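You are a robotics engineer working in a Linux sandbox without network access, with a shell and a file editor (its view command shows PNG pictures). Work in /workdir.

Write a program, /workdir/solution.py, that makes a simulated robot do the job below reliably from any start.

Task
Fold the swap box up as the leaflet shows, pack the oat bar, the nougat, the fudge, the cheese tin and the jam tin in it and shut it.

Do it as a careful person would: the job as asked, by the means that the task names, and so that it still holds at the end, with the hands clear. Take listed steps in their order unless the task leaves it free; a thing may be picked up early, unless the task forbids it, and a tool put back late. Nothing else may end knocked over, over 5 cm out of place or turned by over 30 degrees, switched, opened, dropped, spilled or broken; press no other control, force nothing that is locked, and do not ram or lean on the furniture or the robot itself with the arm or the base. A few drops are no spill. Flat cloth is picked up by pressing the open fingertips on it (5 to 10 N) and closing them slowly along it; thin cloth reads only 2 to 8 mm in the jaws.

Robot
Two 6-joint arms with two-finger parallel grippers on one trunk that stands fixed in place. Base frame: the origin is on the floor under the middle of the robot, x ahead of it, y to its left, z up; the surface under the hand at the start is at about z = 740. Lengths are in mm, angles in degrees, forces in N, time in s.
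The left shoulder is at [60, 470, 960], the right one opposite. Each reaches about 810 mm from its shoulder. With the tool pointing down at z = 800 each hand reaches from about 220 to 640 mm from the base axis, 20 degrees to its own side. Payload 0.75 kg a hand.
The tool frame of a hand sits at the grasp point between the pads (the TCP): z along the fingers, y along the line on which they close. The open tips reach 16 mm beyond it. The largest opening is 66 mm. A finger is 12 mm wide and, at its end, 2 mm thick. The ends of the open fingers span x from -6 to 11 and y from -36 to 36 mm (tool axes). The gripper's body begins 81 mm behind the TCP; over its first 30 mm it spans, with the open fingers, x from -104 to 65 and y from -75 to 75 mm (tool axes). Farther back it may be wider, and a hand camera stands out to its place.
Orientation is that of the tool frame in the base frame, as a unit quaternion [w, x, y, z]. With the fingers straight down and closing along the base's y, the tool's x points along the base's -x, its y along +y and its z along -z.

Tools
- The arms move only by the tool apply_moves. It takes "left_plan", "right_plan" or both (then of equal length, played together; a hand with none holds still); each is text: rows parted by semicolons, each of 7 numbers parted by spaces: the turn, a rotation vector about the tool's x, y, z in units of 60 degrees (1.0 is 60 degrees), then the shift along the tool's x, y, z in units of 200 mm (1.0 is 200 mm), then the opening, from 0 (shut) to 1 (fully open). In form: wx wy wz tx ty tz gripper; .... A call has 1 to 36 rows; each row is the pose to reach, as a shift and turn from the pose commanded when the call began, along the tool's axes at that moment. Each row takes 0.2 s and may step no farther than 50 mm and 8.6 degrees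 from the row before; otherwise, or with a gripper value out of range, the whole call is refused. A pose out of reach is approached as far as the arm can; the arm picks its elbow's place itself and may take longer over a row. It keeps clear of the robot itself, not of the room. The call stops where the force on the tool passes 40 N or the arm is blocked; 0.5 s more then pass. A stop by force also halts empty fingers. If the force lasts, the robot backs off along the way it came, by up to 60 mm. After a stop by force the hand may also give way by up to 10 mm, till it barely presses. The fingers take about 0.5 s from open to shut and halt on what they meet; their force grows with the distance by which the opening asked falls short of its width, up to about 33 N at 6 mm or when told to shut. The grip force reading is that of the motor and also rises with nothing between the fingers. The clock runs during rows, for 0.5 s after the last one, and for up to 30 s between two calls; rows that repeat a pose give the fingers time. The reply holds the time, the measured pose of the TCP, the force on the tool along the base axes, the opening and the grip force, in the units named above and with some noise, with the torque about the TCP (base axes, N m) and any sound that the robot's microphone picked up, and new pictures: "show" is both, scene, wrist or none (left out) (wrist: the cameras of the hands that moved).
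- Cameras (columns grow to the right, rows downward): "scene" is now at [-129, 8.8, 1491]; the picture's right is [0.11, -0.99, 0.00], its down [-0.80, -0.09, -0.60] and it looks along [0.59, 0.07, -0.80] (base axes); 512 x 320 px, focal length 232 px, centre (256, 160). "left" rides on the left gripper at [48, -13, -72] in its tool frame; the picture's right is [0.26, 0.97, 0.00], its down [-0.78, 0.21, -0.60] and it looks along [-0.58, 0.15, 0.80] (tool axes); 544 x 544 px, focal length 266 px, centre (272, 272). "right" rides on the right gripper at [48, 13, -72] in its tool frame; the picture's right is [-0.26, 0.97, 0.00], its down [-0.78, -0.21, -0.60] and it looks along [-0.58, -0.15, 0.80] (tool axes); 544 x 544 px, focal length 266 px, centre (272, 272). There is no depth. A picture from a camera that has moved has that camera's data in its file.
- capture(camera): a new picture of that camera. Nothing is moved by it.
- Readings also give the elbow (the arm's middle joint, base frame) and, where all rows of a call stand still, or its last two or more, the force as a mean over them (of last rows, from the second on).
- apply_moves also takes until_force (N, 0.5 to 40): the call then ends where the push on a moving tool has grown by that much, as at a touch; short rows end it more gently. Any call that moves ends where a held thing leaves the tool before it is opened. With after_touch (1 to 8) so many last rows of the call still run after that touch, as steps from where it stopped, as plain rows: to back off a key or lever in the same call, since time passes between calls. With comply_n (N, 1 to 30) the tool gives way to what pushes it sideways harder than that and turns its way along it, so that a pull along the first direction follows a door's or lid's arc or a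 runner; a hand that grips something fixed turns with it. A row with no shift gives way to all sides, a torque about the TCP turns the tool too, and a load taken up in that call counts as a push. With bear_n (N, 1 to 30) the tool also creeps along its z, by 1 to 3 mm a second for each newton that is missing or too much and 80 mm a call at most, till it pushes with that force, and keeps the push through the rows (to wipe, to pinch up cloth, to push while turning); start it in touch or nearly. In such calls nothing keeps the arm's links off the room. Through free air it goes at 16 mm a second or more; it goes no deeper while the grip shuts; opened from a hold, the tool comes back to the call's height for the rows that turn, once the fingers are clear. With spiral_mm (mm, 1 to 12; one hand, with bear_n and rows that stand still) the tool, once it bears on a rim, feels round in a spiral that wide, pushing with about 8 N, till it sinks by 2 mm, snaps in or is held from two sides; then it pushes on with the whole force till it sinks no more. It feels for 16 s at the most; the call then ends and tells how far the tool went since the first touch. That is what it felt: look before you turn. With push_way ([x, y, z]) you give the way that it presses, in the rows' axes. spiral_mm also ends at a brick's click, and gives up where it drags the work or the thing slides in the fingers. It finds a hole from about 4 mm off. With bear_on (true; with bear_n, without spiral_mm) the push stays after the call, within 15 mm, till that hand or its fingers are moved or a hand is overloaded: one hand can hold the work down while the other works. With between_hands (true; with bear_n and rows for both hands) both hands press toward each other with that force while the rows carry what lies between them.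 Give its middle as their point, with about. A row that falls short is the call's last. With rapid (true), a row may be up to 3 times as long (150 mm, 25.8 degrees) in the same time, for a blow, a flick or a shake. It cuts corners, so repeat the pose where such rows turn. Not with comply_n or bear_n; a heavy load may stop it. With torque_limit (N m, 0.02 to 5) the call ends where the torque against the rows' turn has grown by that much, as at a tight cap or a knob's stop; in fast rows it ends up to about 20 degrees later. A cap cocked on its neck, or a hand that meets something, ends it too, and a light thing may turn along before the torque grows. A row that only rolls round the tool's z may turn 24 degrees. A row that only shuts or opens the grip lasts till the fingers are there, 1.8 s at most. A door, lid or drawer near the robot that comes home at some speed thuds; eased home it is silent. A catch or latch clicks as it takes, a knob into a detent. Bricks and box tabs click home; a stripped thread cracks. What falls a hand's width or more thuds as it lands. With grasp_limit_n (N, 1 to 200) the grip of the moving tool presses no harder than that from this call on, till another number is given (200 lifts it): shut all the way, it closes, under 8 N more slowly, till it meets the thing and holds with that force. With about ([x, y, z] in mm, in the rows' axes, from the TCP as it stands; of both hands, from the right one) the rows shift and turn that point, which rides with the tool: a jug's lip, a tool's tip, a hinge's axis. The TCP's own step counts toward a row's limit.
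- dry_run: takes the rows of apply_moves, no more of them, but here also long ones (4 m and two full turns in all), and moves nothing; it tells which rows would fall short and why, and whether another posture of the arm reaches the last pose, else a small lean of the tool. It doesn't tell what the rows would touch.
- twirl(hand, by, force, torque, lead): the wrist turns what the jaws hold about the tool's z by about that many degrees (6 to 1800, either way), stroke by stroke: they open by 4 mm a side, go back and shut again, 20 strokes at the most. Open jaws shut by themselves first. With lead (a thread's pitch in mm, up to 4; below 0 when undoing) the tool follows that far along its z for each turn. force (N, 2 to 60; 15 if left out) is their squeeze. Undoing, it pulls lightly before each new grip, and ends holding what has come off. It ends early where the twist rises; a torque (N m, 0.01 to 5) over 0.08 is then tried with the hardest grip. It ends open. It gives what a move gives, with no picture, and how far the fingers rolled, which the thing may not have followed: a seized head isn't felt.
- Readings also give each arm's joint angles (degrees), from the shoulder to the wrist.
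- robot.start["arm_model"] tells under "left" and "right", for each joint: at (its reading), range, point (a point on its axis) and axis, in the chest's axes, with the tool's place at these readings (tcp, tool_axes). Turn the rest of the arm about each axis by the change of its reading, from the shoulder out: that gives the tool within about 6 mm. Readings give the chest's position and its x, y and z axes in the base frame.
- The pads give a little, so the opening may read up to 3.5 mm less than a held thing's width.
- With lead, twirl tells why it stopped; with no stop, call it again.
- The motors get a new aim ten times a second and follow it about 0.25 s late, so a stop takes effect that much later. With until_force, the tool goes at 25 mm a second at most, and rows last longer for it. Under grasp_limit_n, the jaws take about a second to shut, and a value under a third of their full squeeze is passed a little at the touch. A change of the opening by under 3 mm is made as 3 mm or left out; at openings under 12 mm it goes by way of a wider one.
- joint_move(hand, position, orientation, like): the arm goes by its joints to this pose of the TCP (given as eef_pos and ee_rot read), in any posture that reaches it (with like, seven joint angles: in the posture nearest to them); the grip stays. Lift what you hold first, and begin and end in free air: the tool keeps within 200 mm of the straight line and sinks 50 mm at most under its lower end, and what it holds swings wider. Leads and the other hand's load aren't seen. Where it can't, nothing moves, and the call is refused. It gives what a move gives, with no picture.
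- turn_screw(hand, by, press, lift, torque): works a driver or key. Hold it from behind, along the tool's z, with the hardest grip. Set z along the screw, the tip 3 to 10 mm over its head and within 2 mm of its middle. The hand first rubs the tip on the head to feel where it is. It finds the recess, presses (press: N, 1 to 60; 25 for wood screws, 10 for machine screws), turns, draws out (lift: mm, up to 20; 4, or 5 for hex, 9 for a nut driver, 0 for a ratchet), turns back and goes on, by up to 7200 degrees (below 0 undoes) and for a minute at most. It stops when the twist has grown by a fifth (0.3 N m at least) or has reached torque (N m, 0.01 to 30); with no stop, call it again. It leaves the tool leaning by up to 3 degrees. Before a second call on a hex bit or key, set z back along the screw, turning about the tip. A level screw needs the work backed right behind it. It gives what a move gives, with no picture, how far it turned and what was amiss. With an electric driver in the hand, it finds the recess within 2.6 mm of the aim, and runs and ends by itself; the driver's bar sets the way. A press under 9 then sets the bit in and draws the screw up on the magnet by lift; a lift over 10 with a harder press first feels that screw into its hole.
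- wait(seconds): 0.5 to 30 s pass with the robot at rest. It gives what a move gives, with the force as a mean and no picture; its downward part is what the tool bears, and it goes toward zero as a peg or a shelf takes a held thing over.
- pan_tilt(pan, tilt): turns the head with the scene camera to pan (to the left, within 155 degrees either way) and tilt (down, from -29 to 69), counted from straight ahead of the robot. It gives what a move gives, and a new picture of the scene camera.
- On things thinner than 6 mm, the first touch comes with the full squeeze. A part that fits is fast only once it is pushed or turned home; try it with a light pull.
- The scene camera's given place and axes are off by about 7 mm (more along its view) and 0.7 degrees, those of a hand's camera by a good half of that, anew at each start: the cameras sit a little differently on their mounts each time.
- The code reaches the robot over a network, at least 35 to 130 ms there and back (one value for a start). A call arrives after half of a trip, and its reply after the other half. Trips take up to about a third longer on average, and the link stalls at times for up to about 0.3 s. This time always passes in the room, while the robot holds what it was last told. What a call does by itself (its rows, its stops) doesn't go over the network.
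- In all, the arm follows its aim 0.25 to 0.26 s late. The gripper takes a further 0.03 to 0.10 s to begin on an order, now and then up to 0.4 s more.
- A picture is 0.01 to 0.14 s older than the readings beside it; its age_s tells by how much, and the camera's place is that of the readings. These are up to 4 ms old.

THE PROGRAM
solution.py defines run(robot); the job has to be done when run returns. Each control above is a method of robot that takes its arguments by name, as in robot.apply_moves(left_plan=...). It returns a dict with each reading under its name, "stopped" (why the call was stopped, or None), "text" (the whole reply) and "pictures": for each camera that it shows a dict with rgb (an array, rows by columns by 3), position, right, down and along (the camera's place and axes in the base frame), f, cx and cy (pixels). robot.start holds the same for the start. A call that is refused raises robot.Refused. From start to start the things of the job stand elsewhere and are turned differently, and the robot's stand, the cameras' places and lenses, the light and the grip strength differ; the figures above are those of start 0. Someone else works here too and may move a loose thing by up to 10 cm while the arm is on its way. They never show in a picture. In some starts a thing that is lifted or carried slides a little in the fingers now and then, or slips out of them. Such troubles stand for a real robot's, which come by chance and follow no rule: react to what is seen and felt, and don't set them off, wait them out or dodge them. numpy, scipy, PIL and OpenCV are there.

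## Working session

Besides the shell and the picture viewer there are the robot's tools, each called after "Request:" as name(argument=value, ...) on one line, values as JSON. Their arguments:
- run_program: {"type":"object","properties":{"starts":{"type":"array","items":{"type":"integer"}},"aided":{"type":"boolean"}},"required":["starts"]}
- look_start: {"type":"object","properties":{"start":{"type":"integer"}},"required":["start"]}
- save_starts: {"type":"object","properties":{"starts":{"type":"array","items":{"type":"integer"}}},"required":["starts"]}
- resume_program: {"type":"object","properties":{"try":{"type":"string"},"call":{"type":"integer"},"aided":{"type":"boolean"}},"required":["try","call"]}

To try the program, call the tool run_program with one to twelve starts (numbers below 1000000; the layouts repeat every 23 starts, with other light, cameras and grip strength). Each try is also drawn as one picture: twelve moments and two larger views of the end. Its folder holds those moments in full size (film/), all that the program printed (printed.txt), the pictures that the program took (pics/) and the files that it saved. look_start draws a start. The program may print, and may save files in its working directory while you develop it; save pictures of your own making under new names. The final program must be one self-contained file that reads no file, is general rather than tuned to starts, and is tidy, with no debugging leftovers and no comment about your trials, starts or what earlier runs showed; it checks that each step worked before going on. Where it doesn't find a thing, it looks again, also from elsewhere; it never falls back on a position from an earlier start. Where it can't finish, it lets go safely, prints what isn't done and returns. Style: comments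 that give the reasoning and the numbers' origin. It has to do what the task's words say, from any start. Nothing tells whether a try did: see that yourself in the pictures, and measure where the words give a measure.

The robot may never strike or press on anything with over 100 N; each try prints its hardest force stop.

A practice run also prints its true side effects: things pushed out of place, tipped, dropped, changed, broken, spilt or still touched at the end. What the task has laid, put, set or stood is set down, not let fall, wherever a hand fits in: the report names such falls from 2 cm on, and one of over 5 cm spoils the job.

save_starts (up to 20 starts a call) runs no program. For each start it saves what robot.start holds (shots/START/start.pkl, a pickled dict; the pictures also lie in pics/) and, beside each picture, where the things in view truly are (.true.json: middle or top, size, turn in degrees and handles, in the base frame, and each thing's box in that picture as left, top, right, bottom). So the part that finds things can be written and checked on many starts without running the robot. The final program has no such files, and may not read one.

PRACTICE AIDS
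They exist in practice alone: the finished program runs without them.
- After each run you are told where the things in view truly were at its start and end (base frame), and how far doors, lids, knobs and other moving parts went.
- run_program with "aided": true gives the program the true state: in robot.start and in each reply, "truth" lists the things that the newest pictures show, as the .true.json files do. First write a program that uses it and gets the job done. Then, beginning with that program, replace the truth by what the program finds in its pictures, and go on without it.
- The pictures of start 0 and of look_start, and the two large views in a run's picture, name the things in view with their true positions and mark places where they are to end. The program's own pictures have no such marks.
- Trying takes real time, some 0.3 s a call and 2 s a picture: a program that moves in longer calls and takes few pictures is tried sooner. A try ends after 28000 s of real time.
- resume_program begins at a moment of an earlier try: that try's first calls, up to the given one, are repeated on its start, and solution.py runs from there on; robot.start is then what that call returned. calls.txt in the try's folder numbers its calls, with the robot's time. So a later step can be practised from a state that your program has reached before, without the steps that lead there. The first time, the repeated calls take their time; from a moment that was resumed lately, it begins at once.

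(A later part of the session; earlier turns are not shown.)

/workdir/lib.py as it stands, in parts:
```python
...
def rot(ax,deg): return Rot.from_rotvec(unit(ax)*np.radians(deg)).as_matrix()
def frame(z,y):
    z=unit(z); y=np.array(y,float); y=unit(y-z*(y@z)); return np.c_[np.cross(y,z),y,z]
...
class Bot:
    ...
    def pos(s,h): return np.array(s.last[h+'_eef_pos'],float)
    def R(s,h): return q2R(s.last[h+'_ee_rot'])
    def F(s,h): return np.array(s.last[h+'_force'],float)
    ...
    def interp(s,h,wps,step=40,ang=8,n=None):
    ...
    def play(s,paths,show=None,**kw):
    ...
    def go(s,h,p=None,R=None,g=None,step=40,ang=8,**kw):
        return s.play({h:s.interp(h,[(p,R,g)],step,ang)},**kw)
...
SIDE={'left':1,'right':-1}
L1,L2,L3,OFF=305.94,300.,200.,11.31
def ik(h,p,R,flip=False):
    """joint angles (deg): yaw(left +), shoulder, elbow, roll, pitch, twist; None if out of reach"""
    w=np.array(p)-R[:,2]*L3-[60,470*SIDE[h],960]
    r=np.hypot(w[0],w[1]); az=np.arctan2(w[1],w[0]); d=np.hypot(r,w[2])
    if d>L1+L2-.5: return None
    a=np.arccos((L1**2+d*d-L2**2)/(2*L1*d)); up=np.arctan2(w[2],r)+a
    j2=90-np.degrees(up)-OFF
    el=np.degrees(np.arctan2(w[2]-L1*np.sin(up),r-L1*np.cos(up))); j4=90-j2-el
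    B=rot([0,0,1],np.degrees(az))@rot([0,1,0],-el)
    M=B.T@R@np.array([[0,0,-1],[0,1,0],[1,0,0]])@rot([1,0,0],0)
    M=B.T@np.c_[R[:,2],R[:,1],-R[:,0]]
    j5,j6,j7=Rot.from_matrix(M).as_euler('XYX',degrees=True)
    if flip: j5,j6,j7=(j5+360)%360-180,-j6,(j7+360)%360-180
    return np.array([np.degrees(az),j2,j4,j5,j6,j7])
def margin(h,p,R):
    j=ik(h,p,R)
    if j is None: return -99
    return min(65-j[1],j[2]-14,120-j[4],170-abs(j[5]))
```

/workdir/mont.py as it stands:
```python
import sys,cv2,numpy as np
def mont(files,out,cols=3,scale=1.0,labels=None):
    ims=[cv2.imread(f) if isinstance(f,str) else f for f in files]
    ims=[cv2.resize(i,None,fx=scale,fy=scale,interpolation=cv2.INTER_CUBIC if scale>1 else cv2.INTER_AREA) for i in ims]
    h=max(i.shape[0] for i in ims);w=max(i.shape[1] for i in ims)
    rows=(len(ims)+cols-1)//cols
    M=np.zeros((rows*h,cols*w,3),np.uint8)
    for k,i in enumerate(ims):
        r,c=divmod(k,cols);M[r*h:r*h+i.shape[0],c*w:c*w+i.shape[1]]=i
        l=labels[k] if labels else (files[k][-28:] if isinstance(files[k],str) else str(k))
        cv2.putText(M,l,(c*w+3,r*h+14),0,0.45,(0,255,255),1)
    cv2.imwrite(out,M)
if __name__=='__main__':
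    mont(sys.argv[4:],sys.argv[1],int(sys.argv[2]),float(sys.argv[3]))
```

View /tmp/a.png

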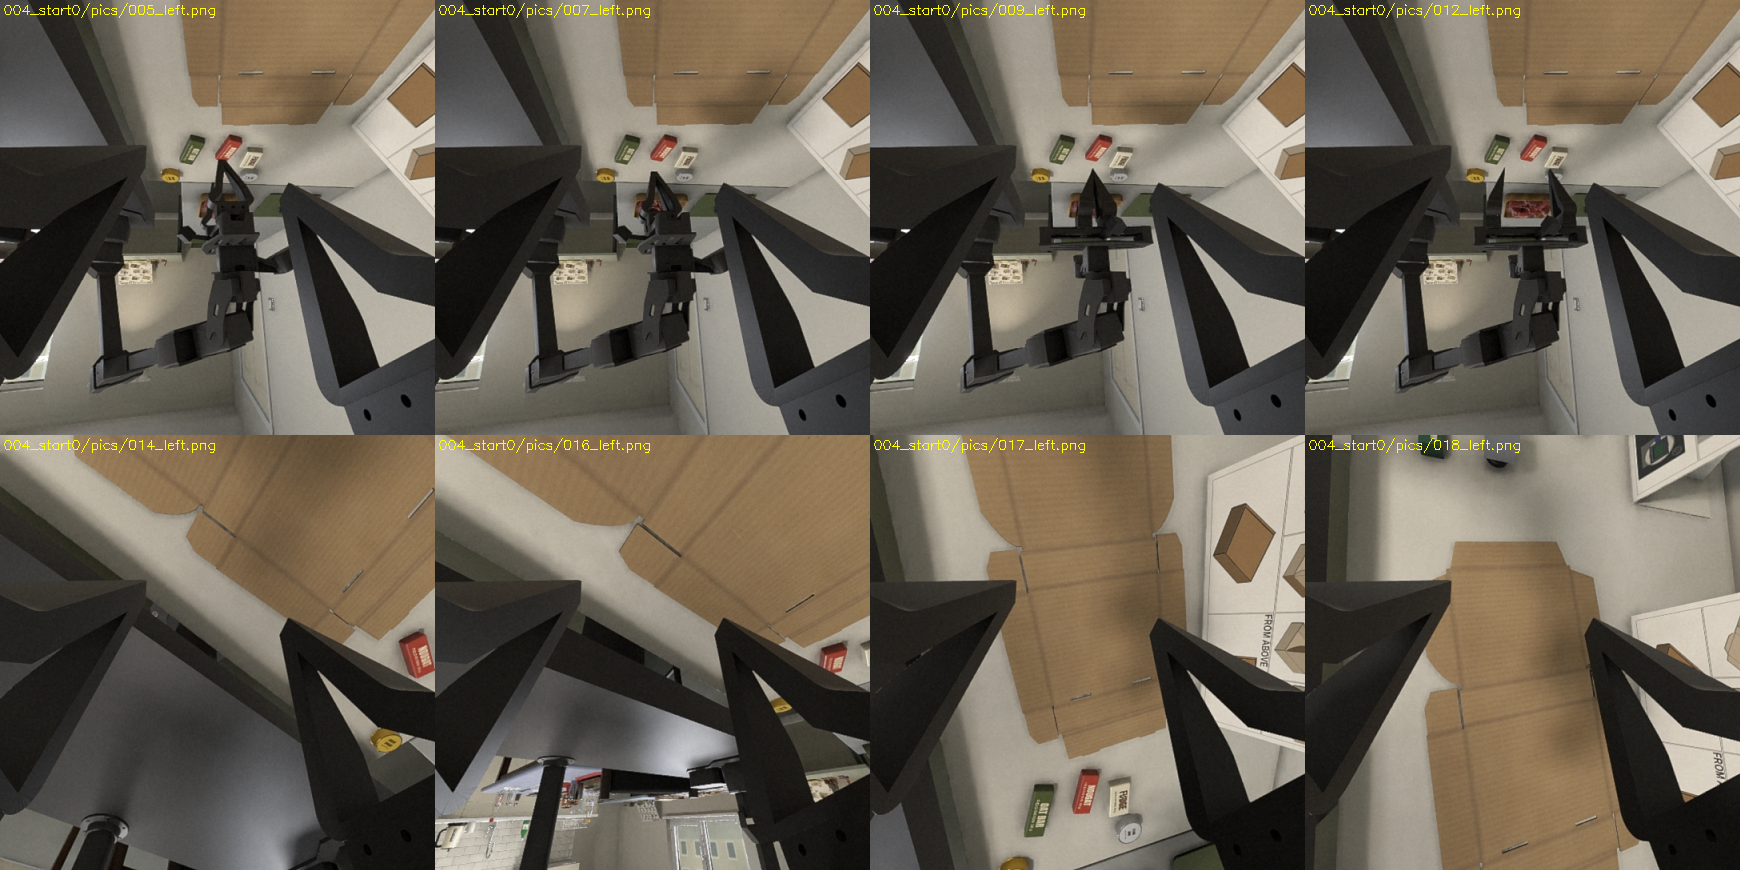

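```bash
cd /workdir; cat > vis.py <<'E'
import json,cv2,numpy as np
from lib import *
from mont import mont
def load(f):
    d=json.load(open(f[:-4]+'.json')); d={k:np.array(v) for k,v in d.items()}; d['rgb']=cv2.imread(f)[:,:,::-1].copy(); return d
def proj(c,P):
    d=np.asarray(P,float)-c['position']; z=d@c['along']
    return np.stack([c['cx']+c['f']*(d@c['right'])/z,c['cy']+c['f']*(d@c['down'])/z],-1)
def ray(c,u,v): return c['along']+c['right']*(u-c['cx'])/c['f']+c['down']*(v-c['cy'])/c['f']
def onz(c,u,v,z):
    d=ray(c,u,v); return c['position']+d*(z-c['position'][2])/d[2]
def ortho(c,o,ex,ey,xr,yr,s):
    X,Y=np.meshgrid(np.arange(xr[0],xr[1],1/s),np.arange(yr[0],yr[1],1/s))
    P=np.array(o)+X[...,None]*np.array(ex)+Y[...,None]*np.array(ey)
    uv=proj(c,P).astype(np.float32)
    return cv2.remap(c['rgb'][:,:,::-1],uv[...,0]-.5,uv[...,1]-.5,cv2.INTER_CUBIC)
def grid(im,xr,yr,s,st=20):
    im=im.copy()
    for x in range(int(np.ceil(xr[0]/st))*st,xr[1],st):
        X=int((x-xr[0])*s); cv2.line(im,(X,0),(X,8),(0,0,255)); cv2.putText(im,str(x),(X-10,20),0,.33,(0,0,255))
        for y in range(int(np.ceil(yr[0]/st))*st,yr[1],st): cv2.circle(im,(X,int((y-yr[0])*s)),1,(0,0,255),-1)
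    for y in range(int(np.ceil(yr[0]/st))*st,yr[1],st):
        Y=int((y-yr[0])*s); cv2.putText(im,str(y),(0,Y+4),0,.33,(0,0,255))
    return im
E
python3 - <<'E'
from vis import *
P='runs/004_start0/pics/'
ims=[]
for f in ['007','009','012']:
    c=load(P+f+'_left.png'); xr=(-110,120);yr=(-170,40)
    im=ortho(c,[350.5,-80,901],[1,0,0],[0,0,-1],xr,yr,2.2); im=np.clip((im/255.)**.5*255,0,255).astype(np.uint8); ims.append(grid(im,xr,yr,2.2))
mont(ims,'/tmp/a.png',3,1)
E
```

```text
(no output)
```

View /tmp/a.png

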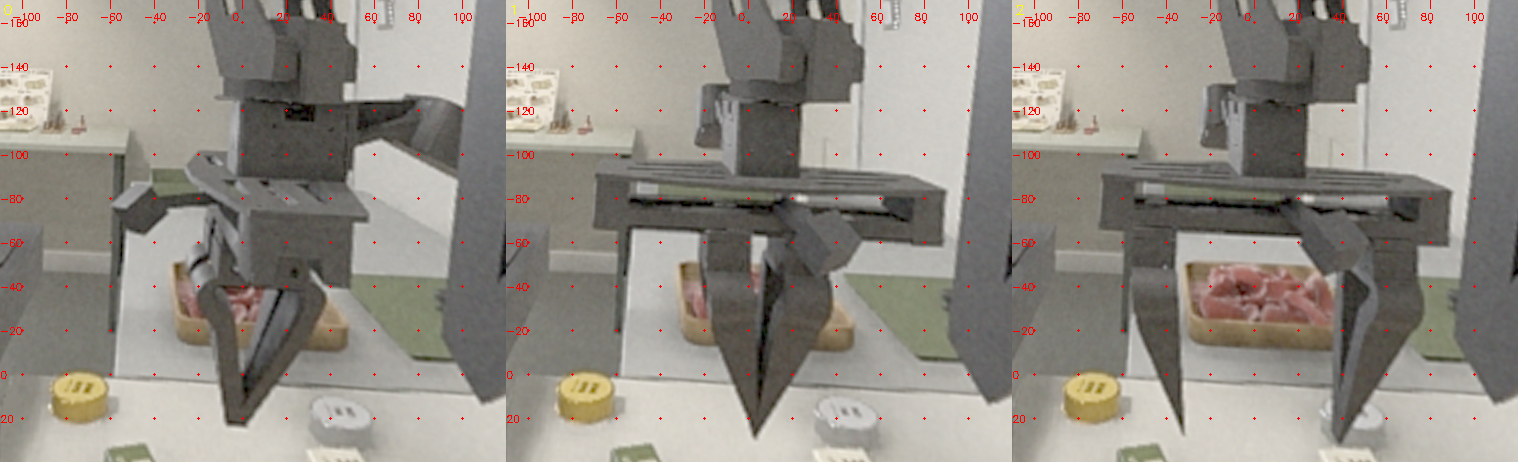

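```bash
cd /workdir; python3 - <<'E'
from vis import *
P='runs/004_start0/pics/'
ims=[]
a=np.radians(7.0); ex=np.array([np.cos(a),np.sin(a),0]); ey=np.array([-np.sin(a),np.cos(a),0])
for f,xr in [(P+'017_left.png',(-230,220)),(P+'018_left.png',(-60,390))]:
    c=load(f); yr=(-180,180)
    im=ortho(c,[438,59,743],ey,ex,xr,yr,2); ims.append(grid(im,xr,yr,2))
mont(ims,'/tmp/a.png',2,1)
# platform edge
c=load('shots/0/pics/000_scene.png')
E
```

```text
(no output)
```

View /tmp/a.png

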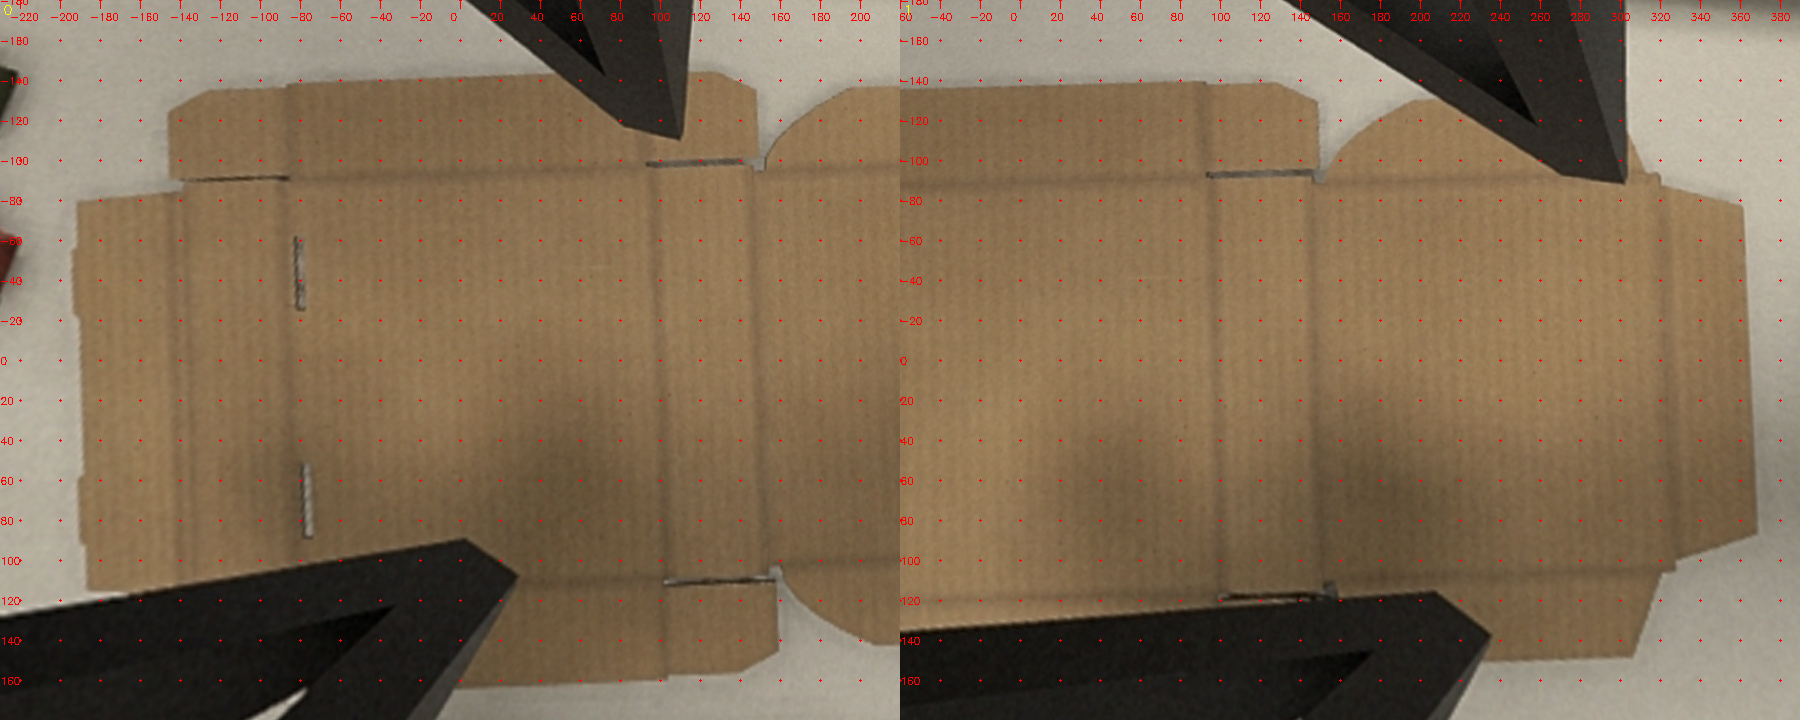

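```bash
cd /workdir; python3 - <<'E'
from vis import *
ims=[]
for s in [0,3,4,5,8,9,10,13,15]:
    c=load(f'shots/{s}/pics/000_scene.png'); xr=(-500,700);yr=(-800,-100)
    im=ortho(c,[0,0,740],[0,-1,0],[-1,0,0],(-700,500),yr,.45); ims.append(grid(im,(-700,500),yr,.45,100))
mont(ims,'/tmp/a.png',3,1)
c=load('shots/0/pics/000_scene.png')
g=c['rgb'].mean(2)
for u in (150,250,330):
    v=170+np.argmax(np.abs(np.diff(g[170:240,u])))+1
    print(u,v,[onz(c,u,v,z) for z in (833,800)])
c=load('runs/004_start0/pics/016_left.png');g=c['rgb'].mean(2)
for u,v in [(200,236),(355,350)]: print(onz(c,u,v,833),onz(c,u,v,800))
for u,v in [(200,272),(355,365)]: print(onz(c,u,v,833),onz(c,u,v,800))
E
```

```text
150 198 [array([170.1, 377.9, 833. ]), array([185.1, 396.4, 800. ])]
250 208 [array([171.8,  61.3, 833. ]), array([186.9,  63.9, 800. ])]
330 193 [array([ 251.7, -185.6,  833. ]), array([ 270.8, -195.3,  800. ])]
[263.6 190.8 833. ] [232.7 175.3 800. ]
[233.1 -63.2 833. ] [ 194.1 -145.4  800. ]
[231.1 168.5 833. ] [191.6 147.2 800. ]
[ 203.5 -115.4  833. ] [ 156.7 -211.3  800. ]
```

View /tmp/a.png

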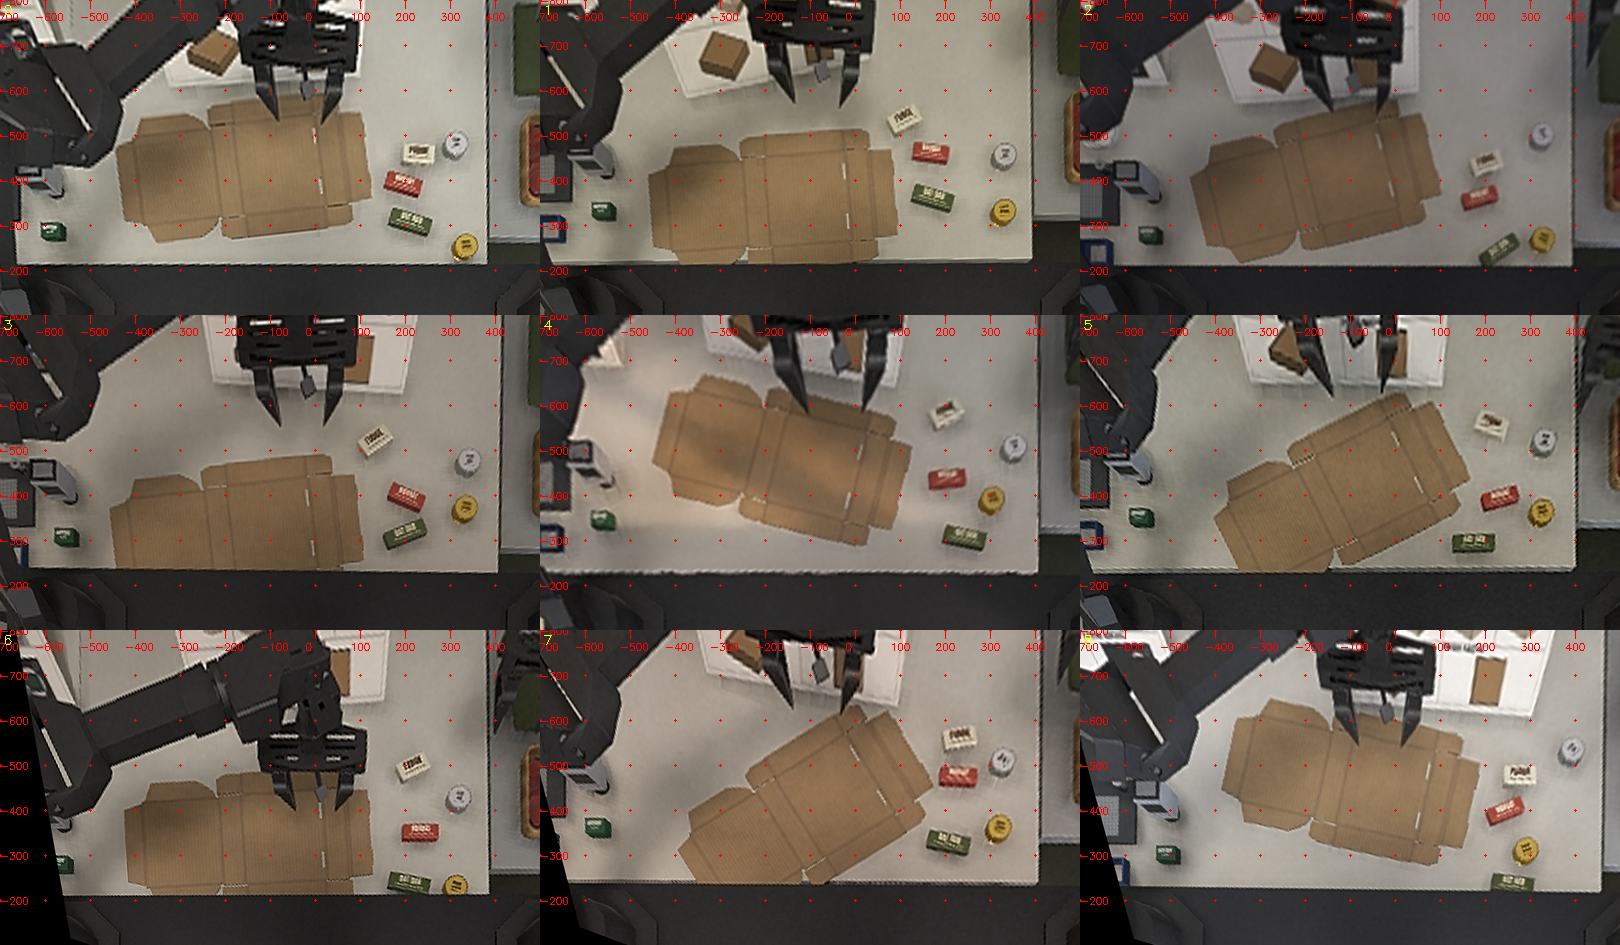

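```bash
cd /workdir; python3 - <<'E'
s=open('lib.py').read()
s=s.replace("if d>L1+L2-.5: return None","if d>L1+L2-.5 or d<60: return None")
s+='''
def extra(r):
    return ' | '.join(l for l in r['text'].split('\\n') if not l.startswith(('t:','left_','right_','chest','head','left joints','right joints')))
SH={'left side':'Ls','right side':'Rs','left front ear':'Lfe','right front ear':'Rfe','left back ear':'Lbe','right back ear':'Rbe','front wall':'fw','wall top':'wt','inner wall':'iw','back wall':'bw','lid':'lid','lid flap':'flap','left lid wing':'Lw','right lid wing':'Rw'}
def tr(r):
    o=[]
    for t in r.get('truth') or []:
        n=t['name']
        if n=='swap box': o.insert(0,f"box{[int(v) for v in t['centre']]}y{t['yaw']:.0f}t{t['tilt']:.0f}")
        elif n[9:] in SH and 'now' in t and abs(t['now'])>.5: o.append(f"{SH[n[9:]]}={t['now']:.0f}")
    return ' '.join(o)
def tipto(tip,R,g=0,f=0):
    """TCP for a fingertip at tip: f=+-1 picks a finger of the open hand"""
    return np.array(tip,float)-R@np.array([0,f*33*g,16.])
'''
open('lib.py','w').write(s)
E
cat > solution.py <<'E'
import sys,os; sys.path.insert(0,'/workdir')
from lib import *
def run(robot):
    b=Bot(robot); print(os.getcwd())
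    B=rot([0,0,1],7); O=np.array([438,59,740.])
    W=lambda u,v,z:O+B@np.array([u,v,z])
    D=lambda u,v,z:B@np.array([u,v,z],float)
    def rep(h,tag): b.rep(h,tag); print('   ',extra(b.last),tr(b.last))
    RL=frame([0.25,-0.45,-1],[1,0.5,0]); 
    RL=frame([0.25,-0.45,-1],[-0.0,1,0])
    p=tipto(W(0,50,30),RL); print(margin('left',p,RL))
    b.go('left',p+[0,0,80],RL,0); b.go('left',p,step=20); rep('left','above')
    b.go('left',p-[0,0,50],step=10,until_force=6); rep('left','touch')
    r=robot.wait(seconds=1); b.last=r; rep('left','wait')
    b.play({'left':[(b.cmd['left'][0],b.cmd['left'][1],0)]*8},bear_n=10,bear_on=True); rep('left','bear')
    RR=frame(D(0.5,0.35,-1),D(1,0,0))
    p=tipto(W(-165,-30,25),RR); print(margin('right',p,RR),ik('right',p,RR))
    b.go('right',p+[0,0,120],RR,0); b.go('right',p,step=20); rep('right','above')
    b.go('right',p-[0,0,50],step=10,until_force=4,show='both'); rep('right','touch')
    p=b.pos('right'); 
    for k in range(1,6):
        b.go('right',p+D(5*k,0,0)); rep('right','push')
    robot.capture(camera='right')
    for k in range(1,7):
        b.go('right',p+D(25,0,3*k)); rep('right','lift')
    robot.capture(camera='right');robot.capture(camera='scene')
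    rep('left','end')
E
```

```text
(no output)
```

Request:
run_program(starts=[0], aided=true)

```text
start 0: the program ran to its end; ended at 23 s after 22 calls; force stops 0; side effects: swap box is still touched; picture: runs/005_start0/film.png
truly, at the start (base frame, mm): swap box middle [438.0, 59.0, 741.0], turned 7.0 degrees; oat bar middle [308.0, -228.0, 749.0], turned -107.0 degrees; swap box inside top [438.0, 61.0, 743.0], turned 7.0 degrees; nougat middle [391.0, -214.0, 749.0], turned -106.0 degrees; fudge middle [455.0, -247.0, 748.0], turned -93.0 degrees; cheese tin middle [252.0, -349.0, 749.0], turned -81.0 degrees; jam tin middle [475.0, -328.0, 749.0], turned -88.0 degrees; swap box left side middle [313.0, 44.0, 741.0], turned to 0.0 degrees (shut 90.0, open 0.0); swap box left front ear middle [327.0, -73.0, 741.0], turned to -0.0 degrees (shut 90.0, open 0.0); swap box front wall middle [452.0, -56.0, 741.0], turned to -0.0 degrees (shut 90.0, open 0.0); swap box wall top middle [455.0, -84.0, 741.0], turned to -0.0 degrees (shut 90.0, open 0.0); swap box left back ear middle [299.0, 159.0, 741.0], turned to 0.0 degrees (shut 90.0, open 0.0); swap box inner wall middle [459.0, -111.0, 741.0], turned to 0.0 degrees (shut 90.0, open 0.0); swap box back wall middle [424.0, 175.0, 741.0], turned to -0.0 degrees (shut 90.0, open 0.0); swap box right side middle [563.0, 74.0, 741.0], turned to 0.0 degrees (shut 90.0, open 0.0); swap box right front ear middle [577.0, -42.0, 741.0], turned to -0.0 degrees (shut 90.0, open 0.0)
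truly, at the end (base frame, mm): swap box middle [445.0, 51.0, 741.0], turned 7.0 degrees; oat bar middle [308.0, -228.0, 749.0], turned -107.0 degrees; swap box inside top [445.0, 53.0, 743.0], turned 7.0 degrees; nougat middle [391.0, -214.0, 749.0], turned -106.0 degrees; fudge middle [455.0, -247.0, 748.0], turned -93.0 degrees; cheese tin middle [252.0, -349.0, 749.0], turned -81.0 degrees; swap box back wall middle [431.0, 167.0, 741.0], turned to 0.0 degrees (shut 90.0, open 0.0); swap box left side middle [320.0, 36.0, 742.0], turned to 0.1 degrees (shut 90.0, open 0.0); swap box left back ear middle [306.0, 151.0, 742.0], turned to 0.1 degrees (shut 90.0, open 0.0); swap box right side middle [571.0, 67.0, 742.0], turned to 0.1 degrees (shut 90.0, open 0.0); swap box right back ear middle [556.0, 182.0, 742.0], turned to 0.1 degrees (shut 90.0, open 0.0); swap box left front ear middle [335.0, -81.0, 742.0], turned to -0.0 degrees (shut 90.0, open 0.0); swap box lid middle [417.0, 277.0, 742.0], turned to -0.0 degrees (shut 90.0, open 0.0); swap box front wall middle [460.0, -64.0, 742.0], turned to 0.0 degrees (shut 90.0, open 0.0); swap box wall top middle [463.0, -92.0, 742.0], turned to -0.0 degrees (shut 90.0, open 0.0); swap box left lid wing middle [302.0, 266.0, 742.0], turned to 0.0 degrees (shut 90.0, open 0.0)
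truly, parts that move: swap box left side turns from 90 (shut) to 0 (open) degrees: 0 at the start, 0 to 0.1 on the way, 0.1 at the end; swap box left front ear turns from 90 (shut) to 0 (open) degrees: -0 at the start, -0 to -0 on the way, -0 at the end; swap box front wall turns from 90 (shut) to 0 (open) degrees: -0 at the start, -0 to -0 on the way, 0 at the end; swap box wall top turns from 90 (shut) to 0 (open) degrees: -0 at the start, -0 to -0 on the way, -0 at the end; swap box left back ear turns from 90 (shut) to 0 (open) degrees: 0 at the start, 0 to 0.1 on the way, 0.1 at the end; swap box inner wall turns from 90 (shut) to 0 (open) degrees: 0 at the start, 0 to 0 on the way, 0 at the end; swap box back wall turns from 90 (shut) to 0 (open) degrees: -0 at the start, -0 to -0 on the way, 0 at the end; swap box right side turns from 90 (shut) to 0 (open) degrees: 0 at the start, 0 to 0.1 on the way, 0.1 at the end
ts end (1 is at the shoulder); short by 10.0 mm and 1.0 degrees) | stopped in row 4 (right hand): the force on the tool changed by as much as was asked; the commanded pose now lies on the row's line, as far along as the tool got box[445, 52, 741]y7t0
push right t 15.2 pos [278.7   3.1 881.2] err [-1.2 -2.2  0. ] rerr [-0.3  0.1  0. ] F [-2.6 -7.1 -1.2] w 0.0 25.8 J [70.3, 23.5, 0.0, 98.1, -24.8, 33.4, 174.2]
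     box[445, 52, 741]y7t0
push right t 15.9 pos [283.6   5.1 883.7] err [-1.2 -0.8  2.5] rerr [ 0.1 -0.1  0.1] F [-3.5 -8.7 -0.1] w 0.0 25.8 J [69.7, 23.8, 0.0, 97.3, -24.2, 33.4, 173.2]
     box[445, 52, 741]y7t0
push right t 16.7 pos [287.7   7.4 884.2] err [-2.1  0.9  3. ] rerr [ 0.2 -0.   0.1] F [-3.9 -8.6  0.5] w 0.0 25.4 J [69.3, 24.2, 0.0, 96.4, -23.6, 33.6, 172.2]
     box[445, 52, 741]y7t0
push right t 17.4 pos [294.9   7.6 883. ] err [0.1 0.5 1.8] rerr [0. 0. 0.] F [-3.4 -8.6  0.9] w 0.0 25.6 J [68.5, 24.8, 0.0, 95.6, -23.0, 33.6, 171.0]
     box[445, 52, 741]y7t0
push right t 18.2 pos [299.1   7.6 882.9] err [-0.6 -0.1  1.7] rerr [0.  0.1 0.2] F [-3.6 -9.3  0.4] w 0.0 25.7 J [68.0, 25.2, 0.0, 95.1, -22.5, 33.6, 170.0]
     box[445, 52, 741]y7t0
lift right t 19.0 pos [298.8   7.8 883.1] err [-0.9  0.1 -1.1] rerr [-0.1  0.   0.2] F [-2.9 -7.5 -0.4] w 0.0 25.6 J [68.0, 25.2, 0.0, 95.0, -22.2, 33.8, 169.7]
     box[445, 52, 741]y7t0
lift right t 19.7 pos [298.7   7.3 883.3] err [-1.  -0.4 -3.9] rerr [-0.3  0.2  0.1] F [-1.2 -3.7 -1.5] w 0.0 25.7 J [67.9, 25.2, 0.0, 94.8, -21.9, 34.3, 169.4]
     box[445, 52, 741]y7t0
lift right t 20.5 pos [298.8   7.2 883.4] err [-0.9 -0.5 -6.8] rerr [-0.3  0.1  0. ] F [ 0.2  0.3 -3. ] w 0.0 25.7 J [67.9, 25.2, 0.0, 94.8, -22.0, 34.3, 169.4]
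     box[445, 51, 741]y7t0
lift right t 21.3 pos [298.4   5.6 883. ] err [ -1.3  -2.1 -10.2] rerr [-0.8  0.4  0.1] F [ 0.3  2.5 -4.7] w 0.0 25.7 J [67.9, 25.1, 0.0, 94.8, -21.7, 34.8, 169.2]
     box[445, 51, 741]y7t0
lift right t 22.1 pos [298.3   5.  883.8] err [ -1.4  -2.7 -12.4] rerr [-1.   0.5 -0. ] F [ 1.8  2.  -5.5] w 0.0 25.5 J [67.9, 25.0, 0.0, 94.7, -21.6, 35.2, 169.1]
     box[445, 51, 741]y7t0
lift right t 22.8 pos [298.1   4.5 887.8] err [ -1.6  -3.2 -11.4] rerr [-1.2  0.5  0. ] F [ 0.4  0.3 -6. ] w 0.0 25.7 J [67.9, 24.6, 0.0, 94.6, -21.3, 35.8, 168.7]
     box[445, 51, 741]y7t0
end left t 22.8 pos [436.  106.4 759.9] err [ 6.5 -7.4  0. ] rerr [-0.7 -0.8  0.1] F [-4.3  5.7 13.1] w 0.0 26.2 J [40.4, 38.2, 0.0, 100.2, 34.3, 17.2, 7.2]
     box[445, 51, 741]y7t0
```

```bash
cd /workdir; head -22 runs/005_start0/printed.txt | cut -c1-700
```

```text
/workdir/runs/005_start0
31.49704823957824
above left t 2.9 pos [430.1 113.8 788.2] err [ 1.7 -1.2  4. ] rerr [-0.7 -0.1  0.3] F [-1.   0.7  3.3] w 0.0 26.1 J [40.1, 33.3, 0.0, 102.1, 28.5, 20.8, 12.7]
     box[438, 59, 741]y7t0
STOPPED stopped in row 4 (left hand): the force on the tool changed by as much as was asked; the commanded pose now lies on the row's line, as far along as the tool got
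touch left t 5.0 pos [429.5 113.8 759.9] err [0. 0. 0.] rerr [0. 0. 0.] F [ 0.1 -0.4 -0.7] w 0.0 25.6 J [40.3, 37.1, 0.0, 102.0, 33.6, 17.5, 7.7]
    stopped in row 4 (left hand): the force on the tool changed by as much as was asked; the commanded pose now lies on the row's line, as far along as the tool got box[439, 59, 741]y7t0
wait left t 6.6 pos [429.3 113.9 760. ] err [-0.2  0.1  0.1] rerr [ 0.1 -0.  -0.1] F [ 1.5 -0.5 -0.9] w 0.0 25.6 J [40.3, 37.1, 0.0, 101.9, 33.3, 17.6, 7.9]
     box[439, 59, 741]y7t0
bear left t 8.7 pos [434.5 108.  759.9] err [ 5.  -5.8  0. ] rerr [-0.6 -0.6 -0.1] F [-5.   5.2 11.8] w 0.0 25.9 J [40.3, 38.0, 0.0, 100.5, 34.1, 17.5, 7.4]
     box[444, 53, 741]y7t0
9.746239124787763 [  71.6   35.3  102.1  -46.4   20.8 -160.3]
above right t 12.4 pos [273.9   0.2 898. ] err [  2.2  -3.3 119.3] rerr [-0.8  0.3  0.5] F [-2.7 -7.9  0.8] w 0.0 25.7 J [71.0, 21.3, 0.0, 98.3, -25.0, 35.8, 175.0]
    right hand out of reach, approached as far as the arm can: row 1 (row 1: joint 6 at its end (1 is at the shoulder); short by 21.0 mm and 1.0 degrees) box[445, 52, 741]y7t0
STOPPED stopped in row 4 (right hand): the force on the tool changed by as much as was asked; the commanded pose now lies on the row's line, as far along as the tool got
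touch right t 14.4 pos [274.9   4.7 881.2] err [0. 0. 0.] rerr [0. 0. 0.] F [-1.3 -4.1  0.2] w 0.0 26.0 J [70.8, 23.5, 0.0, 98.2, -25.3, 33.3, 175.3]
    right hand out of reach, approached as far as the arm can: row 3 (row 3: joint 6 at its end (1 is at the shoulder); short by 10.0 mm and 1.0 degrees) | stopped in row 4 (right hand): the force on the tool changed by as much as was asked; the commanded pose now lies on the row's line, as far along as the tool got box[445, 52, 741]y7t0
push right t 15.2 pos [278.7   3.1 881.2] err [-1.2 -2.2  0. ] rerr [-0.3  0.1  0. ] F [-2.6 -7.1 -1.2] w 0.0 25.8 J [70.3, 23.5, 0.0, 98.1, -24.8, 33.4, 174.2]
     box[445, 52, 741]y7t0
push right t 15.9 pos [283.6   5.1 883.7] err [-1.2 -0.8  2.5] rerr [ 0.1 -0.1  0.1] F [-3.5 -8.7 -0.1] w 0.0 25.8 J [69.7, 23.8, 0.0, 97.3, -24.2, 33.4, 173.2]
     box[445, 52, 741]y7t0
push right t 16.7 pos [287.7   7.4 884.2] err [-2.1  0.9  3. ] rerr [ 0.2 -0.   0.1] F [-3.9 -8.6  0.5] w 0.0 25.4 J [69.3, 24.2, 0.0, 96.4, -23.6, 33.6, 172.2]
```

```bash
cd /workdir; cat > solution.py <<'E'
import sys,os; sys.path.insert(0,'/workdir')
from lib import *
def run(robot):
    b=Bot(robot); rng=np.random.default_rng(1); log=[]
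    for k in range(70):
        paths={}
        for h in SIDE:
            sg=SIDE[h]
            if k%10==0:
                while 1:
                    p=np.array([rng.uniform(300,480),sg*rng.uniform(130,250),rng.uniform(850,900)])
                    R=frame([rng.uniform(-.2,.6),-sg*rng.uniform(-.2,.8),-1],[rng.uniform(-.7,.7),1,0])
                    if margin(h,p,R)>12 and abs(ik(h,p,R)[5])<130 and ik(h,p,R)[4]>25: break
            else:
                p=b.cmd[h][0]+rng.normal(0,1,3)*rng.choice([4,12]); R=Rot.from_rotvec(rng.normal(0,.03,3)).as_matrix()@b.cmd[h][1]; p[2]=max(p[2],830)
            paths[h]=b.interp(h,[(p,R,0)],20,5)
        b.play(paths)
        if extra(b.last): print(k,extra(b.last))
        log.append({h:(b.cmd[h][0],b.cmd[h][1],b.pos(h),b.R(h),b.F(h),b.last[h+'_joint angles'],b.last[h+'_moment']) for h in SIDE})
    pickle.dump(log,open('log.pkl','wb'))
E
```

```text
(no output)
```

Request:
run_program(starts=[0,1,2])

```text
start 0: the program ran to its end; ended at 72 s after 70 calls; force stops 0; side effects: none; picture: runs/006_start0/film.png
truly, at the start (base frame, mm): swap box middle [438.0, 59.0, 741.0], turned 7.0 degrees; oat bar middle [308.0, -228.0, 749.0], turned -107.0 degrees; swap box inside top [438.0, 61.0, 743.0], turned 7.0 degrees; nougat middle [391.0, -214.0, 749.0], turned -106.0 degrees; fudge middle [455.0, -247.0, 748.0], turned -93.0 degrees; cheese tin middle [252.0, -349.0, 749.0], turned -81.0 degrees; jam tin middle [475.0, -328.0, 749.0], turned -88.0 degrees; swap box left side middle [313.0, 44.0, 741.0], turned to 0.0 degrees (shut 90.0, open 0.0); swap box left front ear middle [327.0, -73.0, 741.0], turned to -0.0 degrees (shut 90.0, open 0.0); swap box front wall middle [452.0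, -56.0, 741.0], turned to -0.0 degrees (shut 90.0, open 0.0); swap box wall top middle [455.0, -84.0, 741.0], turned to -0.0 degrees (shut 90.0, open 0.0); swap box left back ear middle [299.0, 159.0, 741.0], turned to 0.0 degrees (shut 90.0, open 0.0); swap box inner wall middle [459.0, -111.0, 741.0], turned to 0.0 degrees (shut 90.0, open 0.0); swap box back wall middle [424.0, 175.0, 741.0], turned to -0.0 degrees (shut 90.0, open 0.0); swap box right side middle [563.0, 74.0, 741.0], turned to 0.0 degrees (shut 90.0, open 0.0); swap box right front ear middle [577.0, -42.0, 741.0], turned to -0.0 degrees (shut 90.0, open 0.0)
truly, at the end (base frame, mm): swap box middle [438.0, 59.0, 741.0], turned 7.0 degrees; oat bar middle [308.0, -228.0, 749.0], turned -107.0 degrees; swap box inside top [438.0, 61.0, 743.0], turned 7.0 degrees; nougat middle [391.0, -214.0, 749.0], turned -106.0 degrees; fudge middle [455.0, -247.0, 748.0], turned -93.0 degrees; cheese tin middle [252.0, -349.0, 749.0], turned -81.0 degrees; jam tin middle [475.0, -328.0, 749.0], turned -88.0 degrees; swap box back wall middle [424.0, 175.0, 741.0], turned to -0.0 degrees (shut 90.0, open 0.0); swap box inner wall middle [459.0, -111.0, 741.0], turned to 0.0 degrees (shut 90.0, open 0.0); swap box wall top middle [455.0, -84.0, 741.0], turned to -0.0 degrees (shut 90.0, open 0.0); swap box left back ear middle [299.0, 159.0, 741.0], turned to 0.0 degrees (shut 90.0, open 0.0); swap box lid middle [411.0, 285.0, 741.0], turned to 0.0 degrees (shut 90.0, open 0.0); swap box front wall middle [452.0, -56.0, 741.0], turned to -0.0 degrees (shut 90.0, open 0.0); swap box left lid wing middle [295.0, 274.0, 741.0], turned to 0.0 degrees (shut 90.0, open 0.0); swap box right back ear middle [549.0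, 189.0, 741.0], turned to 0.0 degrees (shut 90.0, open 0.0); swap box right front ear middle [577.0, -42.0, 741.0], turned to -0.0 degrees (shut 90.0, open 0.0)
truly, parts that move: swap box left side turns from 90 (shut) to 0 (open) degrees: 0 at the start, 0 to 0 on the way, 0 at the end; swap box left front ear turns from 90 (shut) to 0 (open) degrees: -0 at the start, -0 to -0 on the way, -0 at the end; swap box front wall turns from 90 (shut) to 0 (open) degrees: -0 at the start, -0 to -0 on the way, -0 at the end; swap box wall top turns from 90 (shut) to 0 (open) degrees: -0 at the start, -0 to -0 on the way, -0 at the end; swap box left back ear turns from 90 (shut) to 0 (open) degrees: 0 at the start, 0 to 0 on the way, 0 at the end; swap box inner wall turns from 90 (shut) to 0 (open) degrees: 0 at the start, 0 to 0 on the way, 0 at the end; swap box back wall turns from 90 (shut) to 0 (open) degrees: -0 at the start, -0 to -0 on the way, -0 at the end; swap box right side turns from 90 (shut) to 0 (open) degrees: 0 at the start, 0 to 0 on the way, 0 at the end
34 right hand out of reach, approached as far as the arm can: row 1 (row 1: the arm is stretched; short by 5.0 mm and 2.0 degrees)
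36 right hand out of reach, approached as far as the arm can: row 1 (row 1: the arm is stretched; short by 5.0 mm and 1.0 degrees)
38 right hand out of reach, approached as far as the arm can: row 1 (row 1: the arm is stretched; short by 3.0 mm and 2.0 degrees)

start 1: the program ran to its end; ended at 75 s after 70 calls; force stops 0; side effects: none; picture: runs/006_start1/film.png
truly, at the start (base frame, mm): swap box middle [375.0, 21.0, 741.0], turned -6.0 degrees; oat bar middle [285.0, -239.0, 749.0], turned -89.0 degrees; swap box inside top [375.0, 23.0, 743.0], turned -6.0 degrees; nougat middle [383.0, -270.0, 749.0], turned -87.0 degrees; fudge middle [439.0, -239.0, 748.0], turned -87.0 degrees; cheese tin middle [260.0, -341.0, 749.0], turned -115.0 degrees; jam tin middle [499.0, -335.0, 749.0], turned -45.0 degrees; swap box front wall middle [363.0, -95.0, 741.0], turned to -0.0 degrees (shut 90.0, open 0.0); swap box left side middle [250.0, 34.0, 741.0], turned to 0.0 degrees (shut 90.0, open 0.0); swap box wall top middle [360.0, -122.0, 741.0], turned to -0.0 degrees (shut 90.0, open 0.0); swap box left front ear middle [238.0, -83.0, 741.0], turned to -0.0 degrees (shut 90.0, open 0.0); swap box back wall middle [387.0, 137.0, 741.0], turned to -0.0 degrees (shut 90.0, open 0.0); swap box inner wall middle [357.0, -150.0, 741.0], turned to 0.0 degrees (shut 90.0, open 0.0); swap box right side middle [501.0, 8.0, 741.0], turned to 0.0 degrees (shut 90.0, open 0.0); swap box right front ear middle [488.0, -109.0, 741.0], turned to -0.0 degrees (shut 90.0, open 0.0); swap box left back ear middle [262.0, 149.0, 741.0], turned to 0.0 degrees (shut 90.0, open 0.0)
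truly, at the end (base frame, mm): swap box middle [375.0, 21.0, 741.0], turned -6.0 degrees; oat bar middle [285.0, -239.0, 749.0], turned -89.0 degrees; swap box inside top [375.0, 23.0, 743.0], turned -6.0 degrees; nougat middle [383.0, -270.0, 749.0], turned -87.0 degrees; fudge middle [439.0, -239.0, 748.0], turned -87.0 degrees; cheese tin middle [260.0, -341.0, 749.0], turned -115.0 degrees; jam tin middle [499.0, -335.0, 749.0], turned -45.0 degrees; swap box back wall middle [387.0, 137.0, 741.0], turned to -0.0 degrees (shut 90.0, open 0.0); swap box right front ear middle [488.0, -109.0, 741.0], turned to -0.0 degrees (shut 90.0, open 0.0); swap box lid middle [399.0, 247.0, 741.0], turned to 0.0 degrees (shut 90.0, open 0.0); swap box right back ear middle [512.0, 123.0, 741.0], turned to 0.0 degrees (shut 90.0, open 0.0); swap box right lid wing middle [514.0, 238.0, 741.0], turned to 0.0 degrees (shut 90.0, open 0.0); swap box inner wall middle [357.0, -150.0, 741.0], turned to 0.0 degrees (shut 90.0, open 0.0); swap box left back ear middle [262.0, 149.0, 741.0], turned to 0.0 degrees (shut 90.0, open 0.0); swap box left lid wing middle [283.0, 262.0, 741.0], turned to 0.0 degrees (shut 90.0, open 0.0); swap box wall top middle [360.0, -122.0, 741.0], turned to -0.0 degrees (shut 90.0, open 0.0)
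truly, parts that move: swap box front wall turns from 90 (shut) to 0 (open) degrees: -0 at the start, -0 to -0 on the way, -0 at the end; swap box left side turns from 90 (shut) to 0 (open) degrees: 0 at the start, 0 to 0 on the way, 0 at the end; swap box wall top turns from 90 (shut) to 0 (open) degrees: -0 at the start, -0 to -0 on the way, -0 at the end; swap box left front ear turns from 90 (shut) to 0 (open) degrees: -0 at the start, -0 to -0 on the way, -0 at the end; swap box back wall turns from 90 (shut) to 0 (open) degrees: -0 at the start, -0 to -0 on the way, -0 at the end; swap box inner wall turns from 90 (shut) to 0 (open) degrees: 0 at the start, 0 to 0 on the way, 0 at the end; swap box right side turns from 90 (shut) to 0 (open) degrees: 0 at the start, 0 to 0 on the way, 0 at the end; swap box right front ear turns from 90 (shut) to 0 (open) degrees: -0 at the start, -0 to -0 on the way, -0 at the end
34 right hand out of reach, approached as far as the arm can: row 1 (row 1: the arm is stretched; short by 5.0 mm and 3.0 degrees)
36 right hand out of reach, approached as far as the arm can: row 1 (row 1: the arm is stretched; short by 5.0 mm and 1.0 degrees)
38 right hand out of reach, approached as far as the arm can: row 1 (row 1: the arm is stretched; short by 4.0 mm and 2.0 degrees)

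start 2: the program ran to its end; ended at 73 s after 70 calls; force stops 0; side effects: none; picture: runs/006_start2/film.png
truly, at the start (base frame, mm): swap box middle [411.0, 85.0, 741.0], turned -2.0 degrees; oat bar middle [289.0, -210.0, 749.0], turned -102.0 degrees; swap box inside top [411.0, 87.0, 743.0], turned -2.0 degrees; nougat middle [416.0, -238.0, 749.0], turned -116.0 degrees; fudge middle [505.0, -202.0, 748.0], turned -102.0 degrees; cheese tin middle [319.0, -335.0, 749.0], turned -100.0 degrees; jam tin middle [585.0, -281.0, 749.0], turned -76.0 degrees; swap box left side middle [285.0, 90.0, 741.0], turned to 0.0 degrees (shut 90.0, open 0.0); swap box front wall middle [407.0, -31.0, 741.0], turned to -0.0 degrees (shut 90.0, open 0.0); swap box left front ear middle [281.0, -28.0, 741.0], turned to -0.0 degrees (shut 90.0, open 0.0); swap box wall top middle [406.0, -59.0, 741.0], turned to -0.0 degrees (shut 90.0, open 0.0); swap box inner wall middle [405.0, -86.0, 741.0], turned to 0.0 degrees (shut 90.0, open 0.0); swap box left back ear middle [289.0, 205.0, 741.0], turned to 0.0 degrees (shut 90.0, open 0.0); swap box back wall middle [415.0, 201.0, 741.0], turned to -0.0 degrees (shut 90.0, open 0.0); swap box right side middle [537.0, 81.0, 741.0], turned to 0.0 degrees (shut 90.0, open 0.0); swap box right front ear middle [533.0, -37.0, 741.0], turned to -0.0 degrees (shut 90.0, open 0.0)
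truly, at the end (base frame, mm): swap box middle [411.0, 85.0, 741.0], turned -2.0 degrees; oat bar middle [289.0, -210.0, 749.0], turned -102.0 degrees; swap box inside top [411.0, 87.0, 743.0], turned -2.0 degrees; nougat middle [416.0, -238.0, 749.0], turned -116.0 degrees; fudge middle [505.0, -202.0, 748.0], turned -102.0 degrees; cheese tin middle [319.0, -335.0, 749.0], turned -100.0 degrees; jam tin middle [585.0, -281.0, 749.0], turned -76.0 degrees; swap box back wall middle [415.0, 201.0, 741.0], turned to -0.0 degrees (shut 90.0, open 0.0); swap box left back ear middle [289.0, 205.0, 741.0], turned to 0.0 degrees (shut 90.0, open 0.0); swap box inner wall middle [405.0, -86.0, 741.0], turned to 0.0 degrees (shut 90.0, open 0.0); swap box lid middle [419.0, 312.0, 741.0], turned to 0.0 degrees (shut 90.0, open 0.0); swap box right back ear middle [541.0, 196.0, 741.0], turned to 0.0 degrees (shut 90.0, open 0.0); swap box right front ear middle [533.0, -37.0, 741.0], turned to -0.0 degrees (shut 90.0, open 0.0); swap box wall top middle [406.0, -59.0, 741.0], turned to -0.0 degrees (shut 90.0, open 0.0); swap box left side middle [285.0, 90.0, 741.0], turned to 0.0 degrees (shut 90.0, open 0.0); swap box right side middle [537.0, 81.0, 741.0], turned to 0.0 degrees (shut 90.0, open 0.0)
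truly, parts that move: swap box left side turns from 90 (shut) to 0 (open) degrees: 0 at the start, 0 to 0 on the way, 0 at the end; swap box front wall turns from 90 (shut) to 0 (open) degrees: -0 at the start, -0 to -0 on the way, -0 at the end; swap box left front ear turns from 90 (shut) to 0 (open) degrees: -0 at the start, -0 to -0 on the way, -0 at the end; swap box wall top turns from 90 (shut) to 0 (open) degrees: -0 at the start, -0 to -0 on the way, -0 at the end; swap box inner wall turns from 90 (shut) to 0 (open) degrees: 0 at the start, 0 to 0 on the way, 0 at the end; swap box left back ear turns from 90 (shut) to 0 (open) degrees: 0 at the start, 0 to 0 on the way, 0 at the end; swap box back wall turns from 90 (shut) to 0 (open) degrees: -0 at the start, -0 to -0 on the way, -0 at the end; swap box right side turns from 90 (shut) to 0 (open) degrees: 0 at the start, 0 to 0 on the way, 0 at the end
34 right hand out of reach, approached as far as the arm can: row 1 (row 1: the arm is stretched; short by 5.0 mm and 2.0 degrees)
36 right hand out of reach, approached as far as the arm can: row 1 (row 1: the arm is stretched; short by 5.0 mm and 1.0 degrees)
38 right hand out of reach, approached as far as the arm can: row 1 (row 1: the arm is stretched; short by 4.0 mm and 2.0 degrees)
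```

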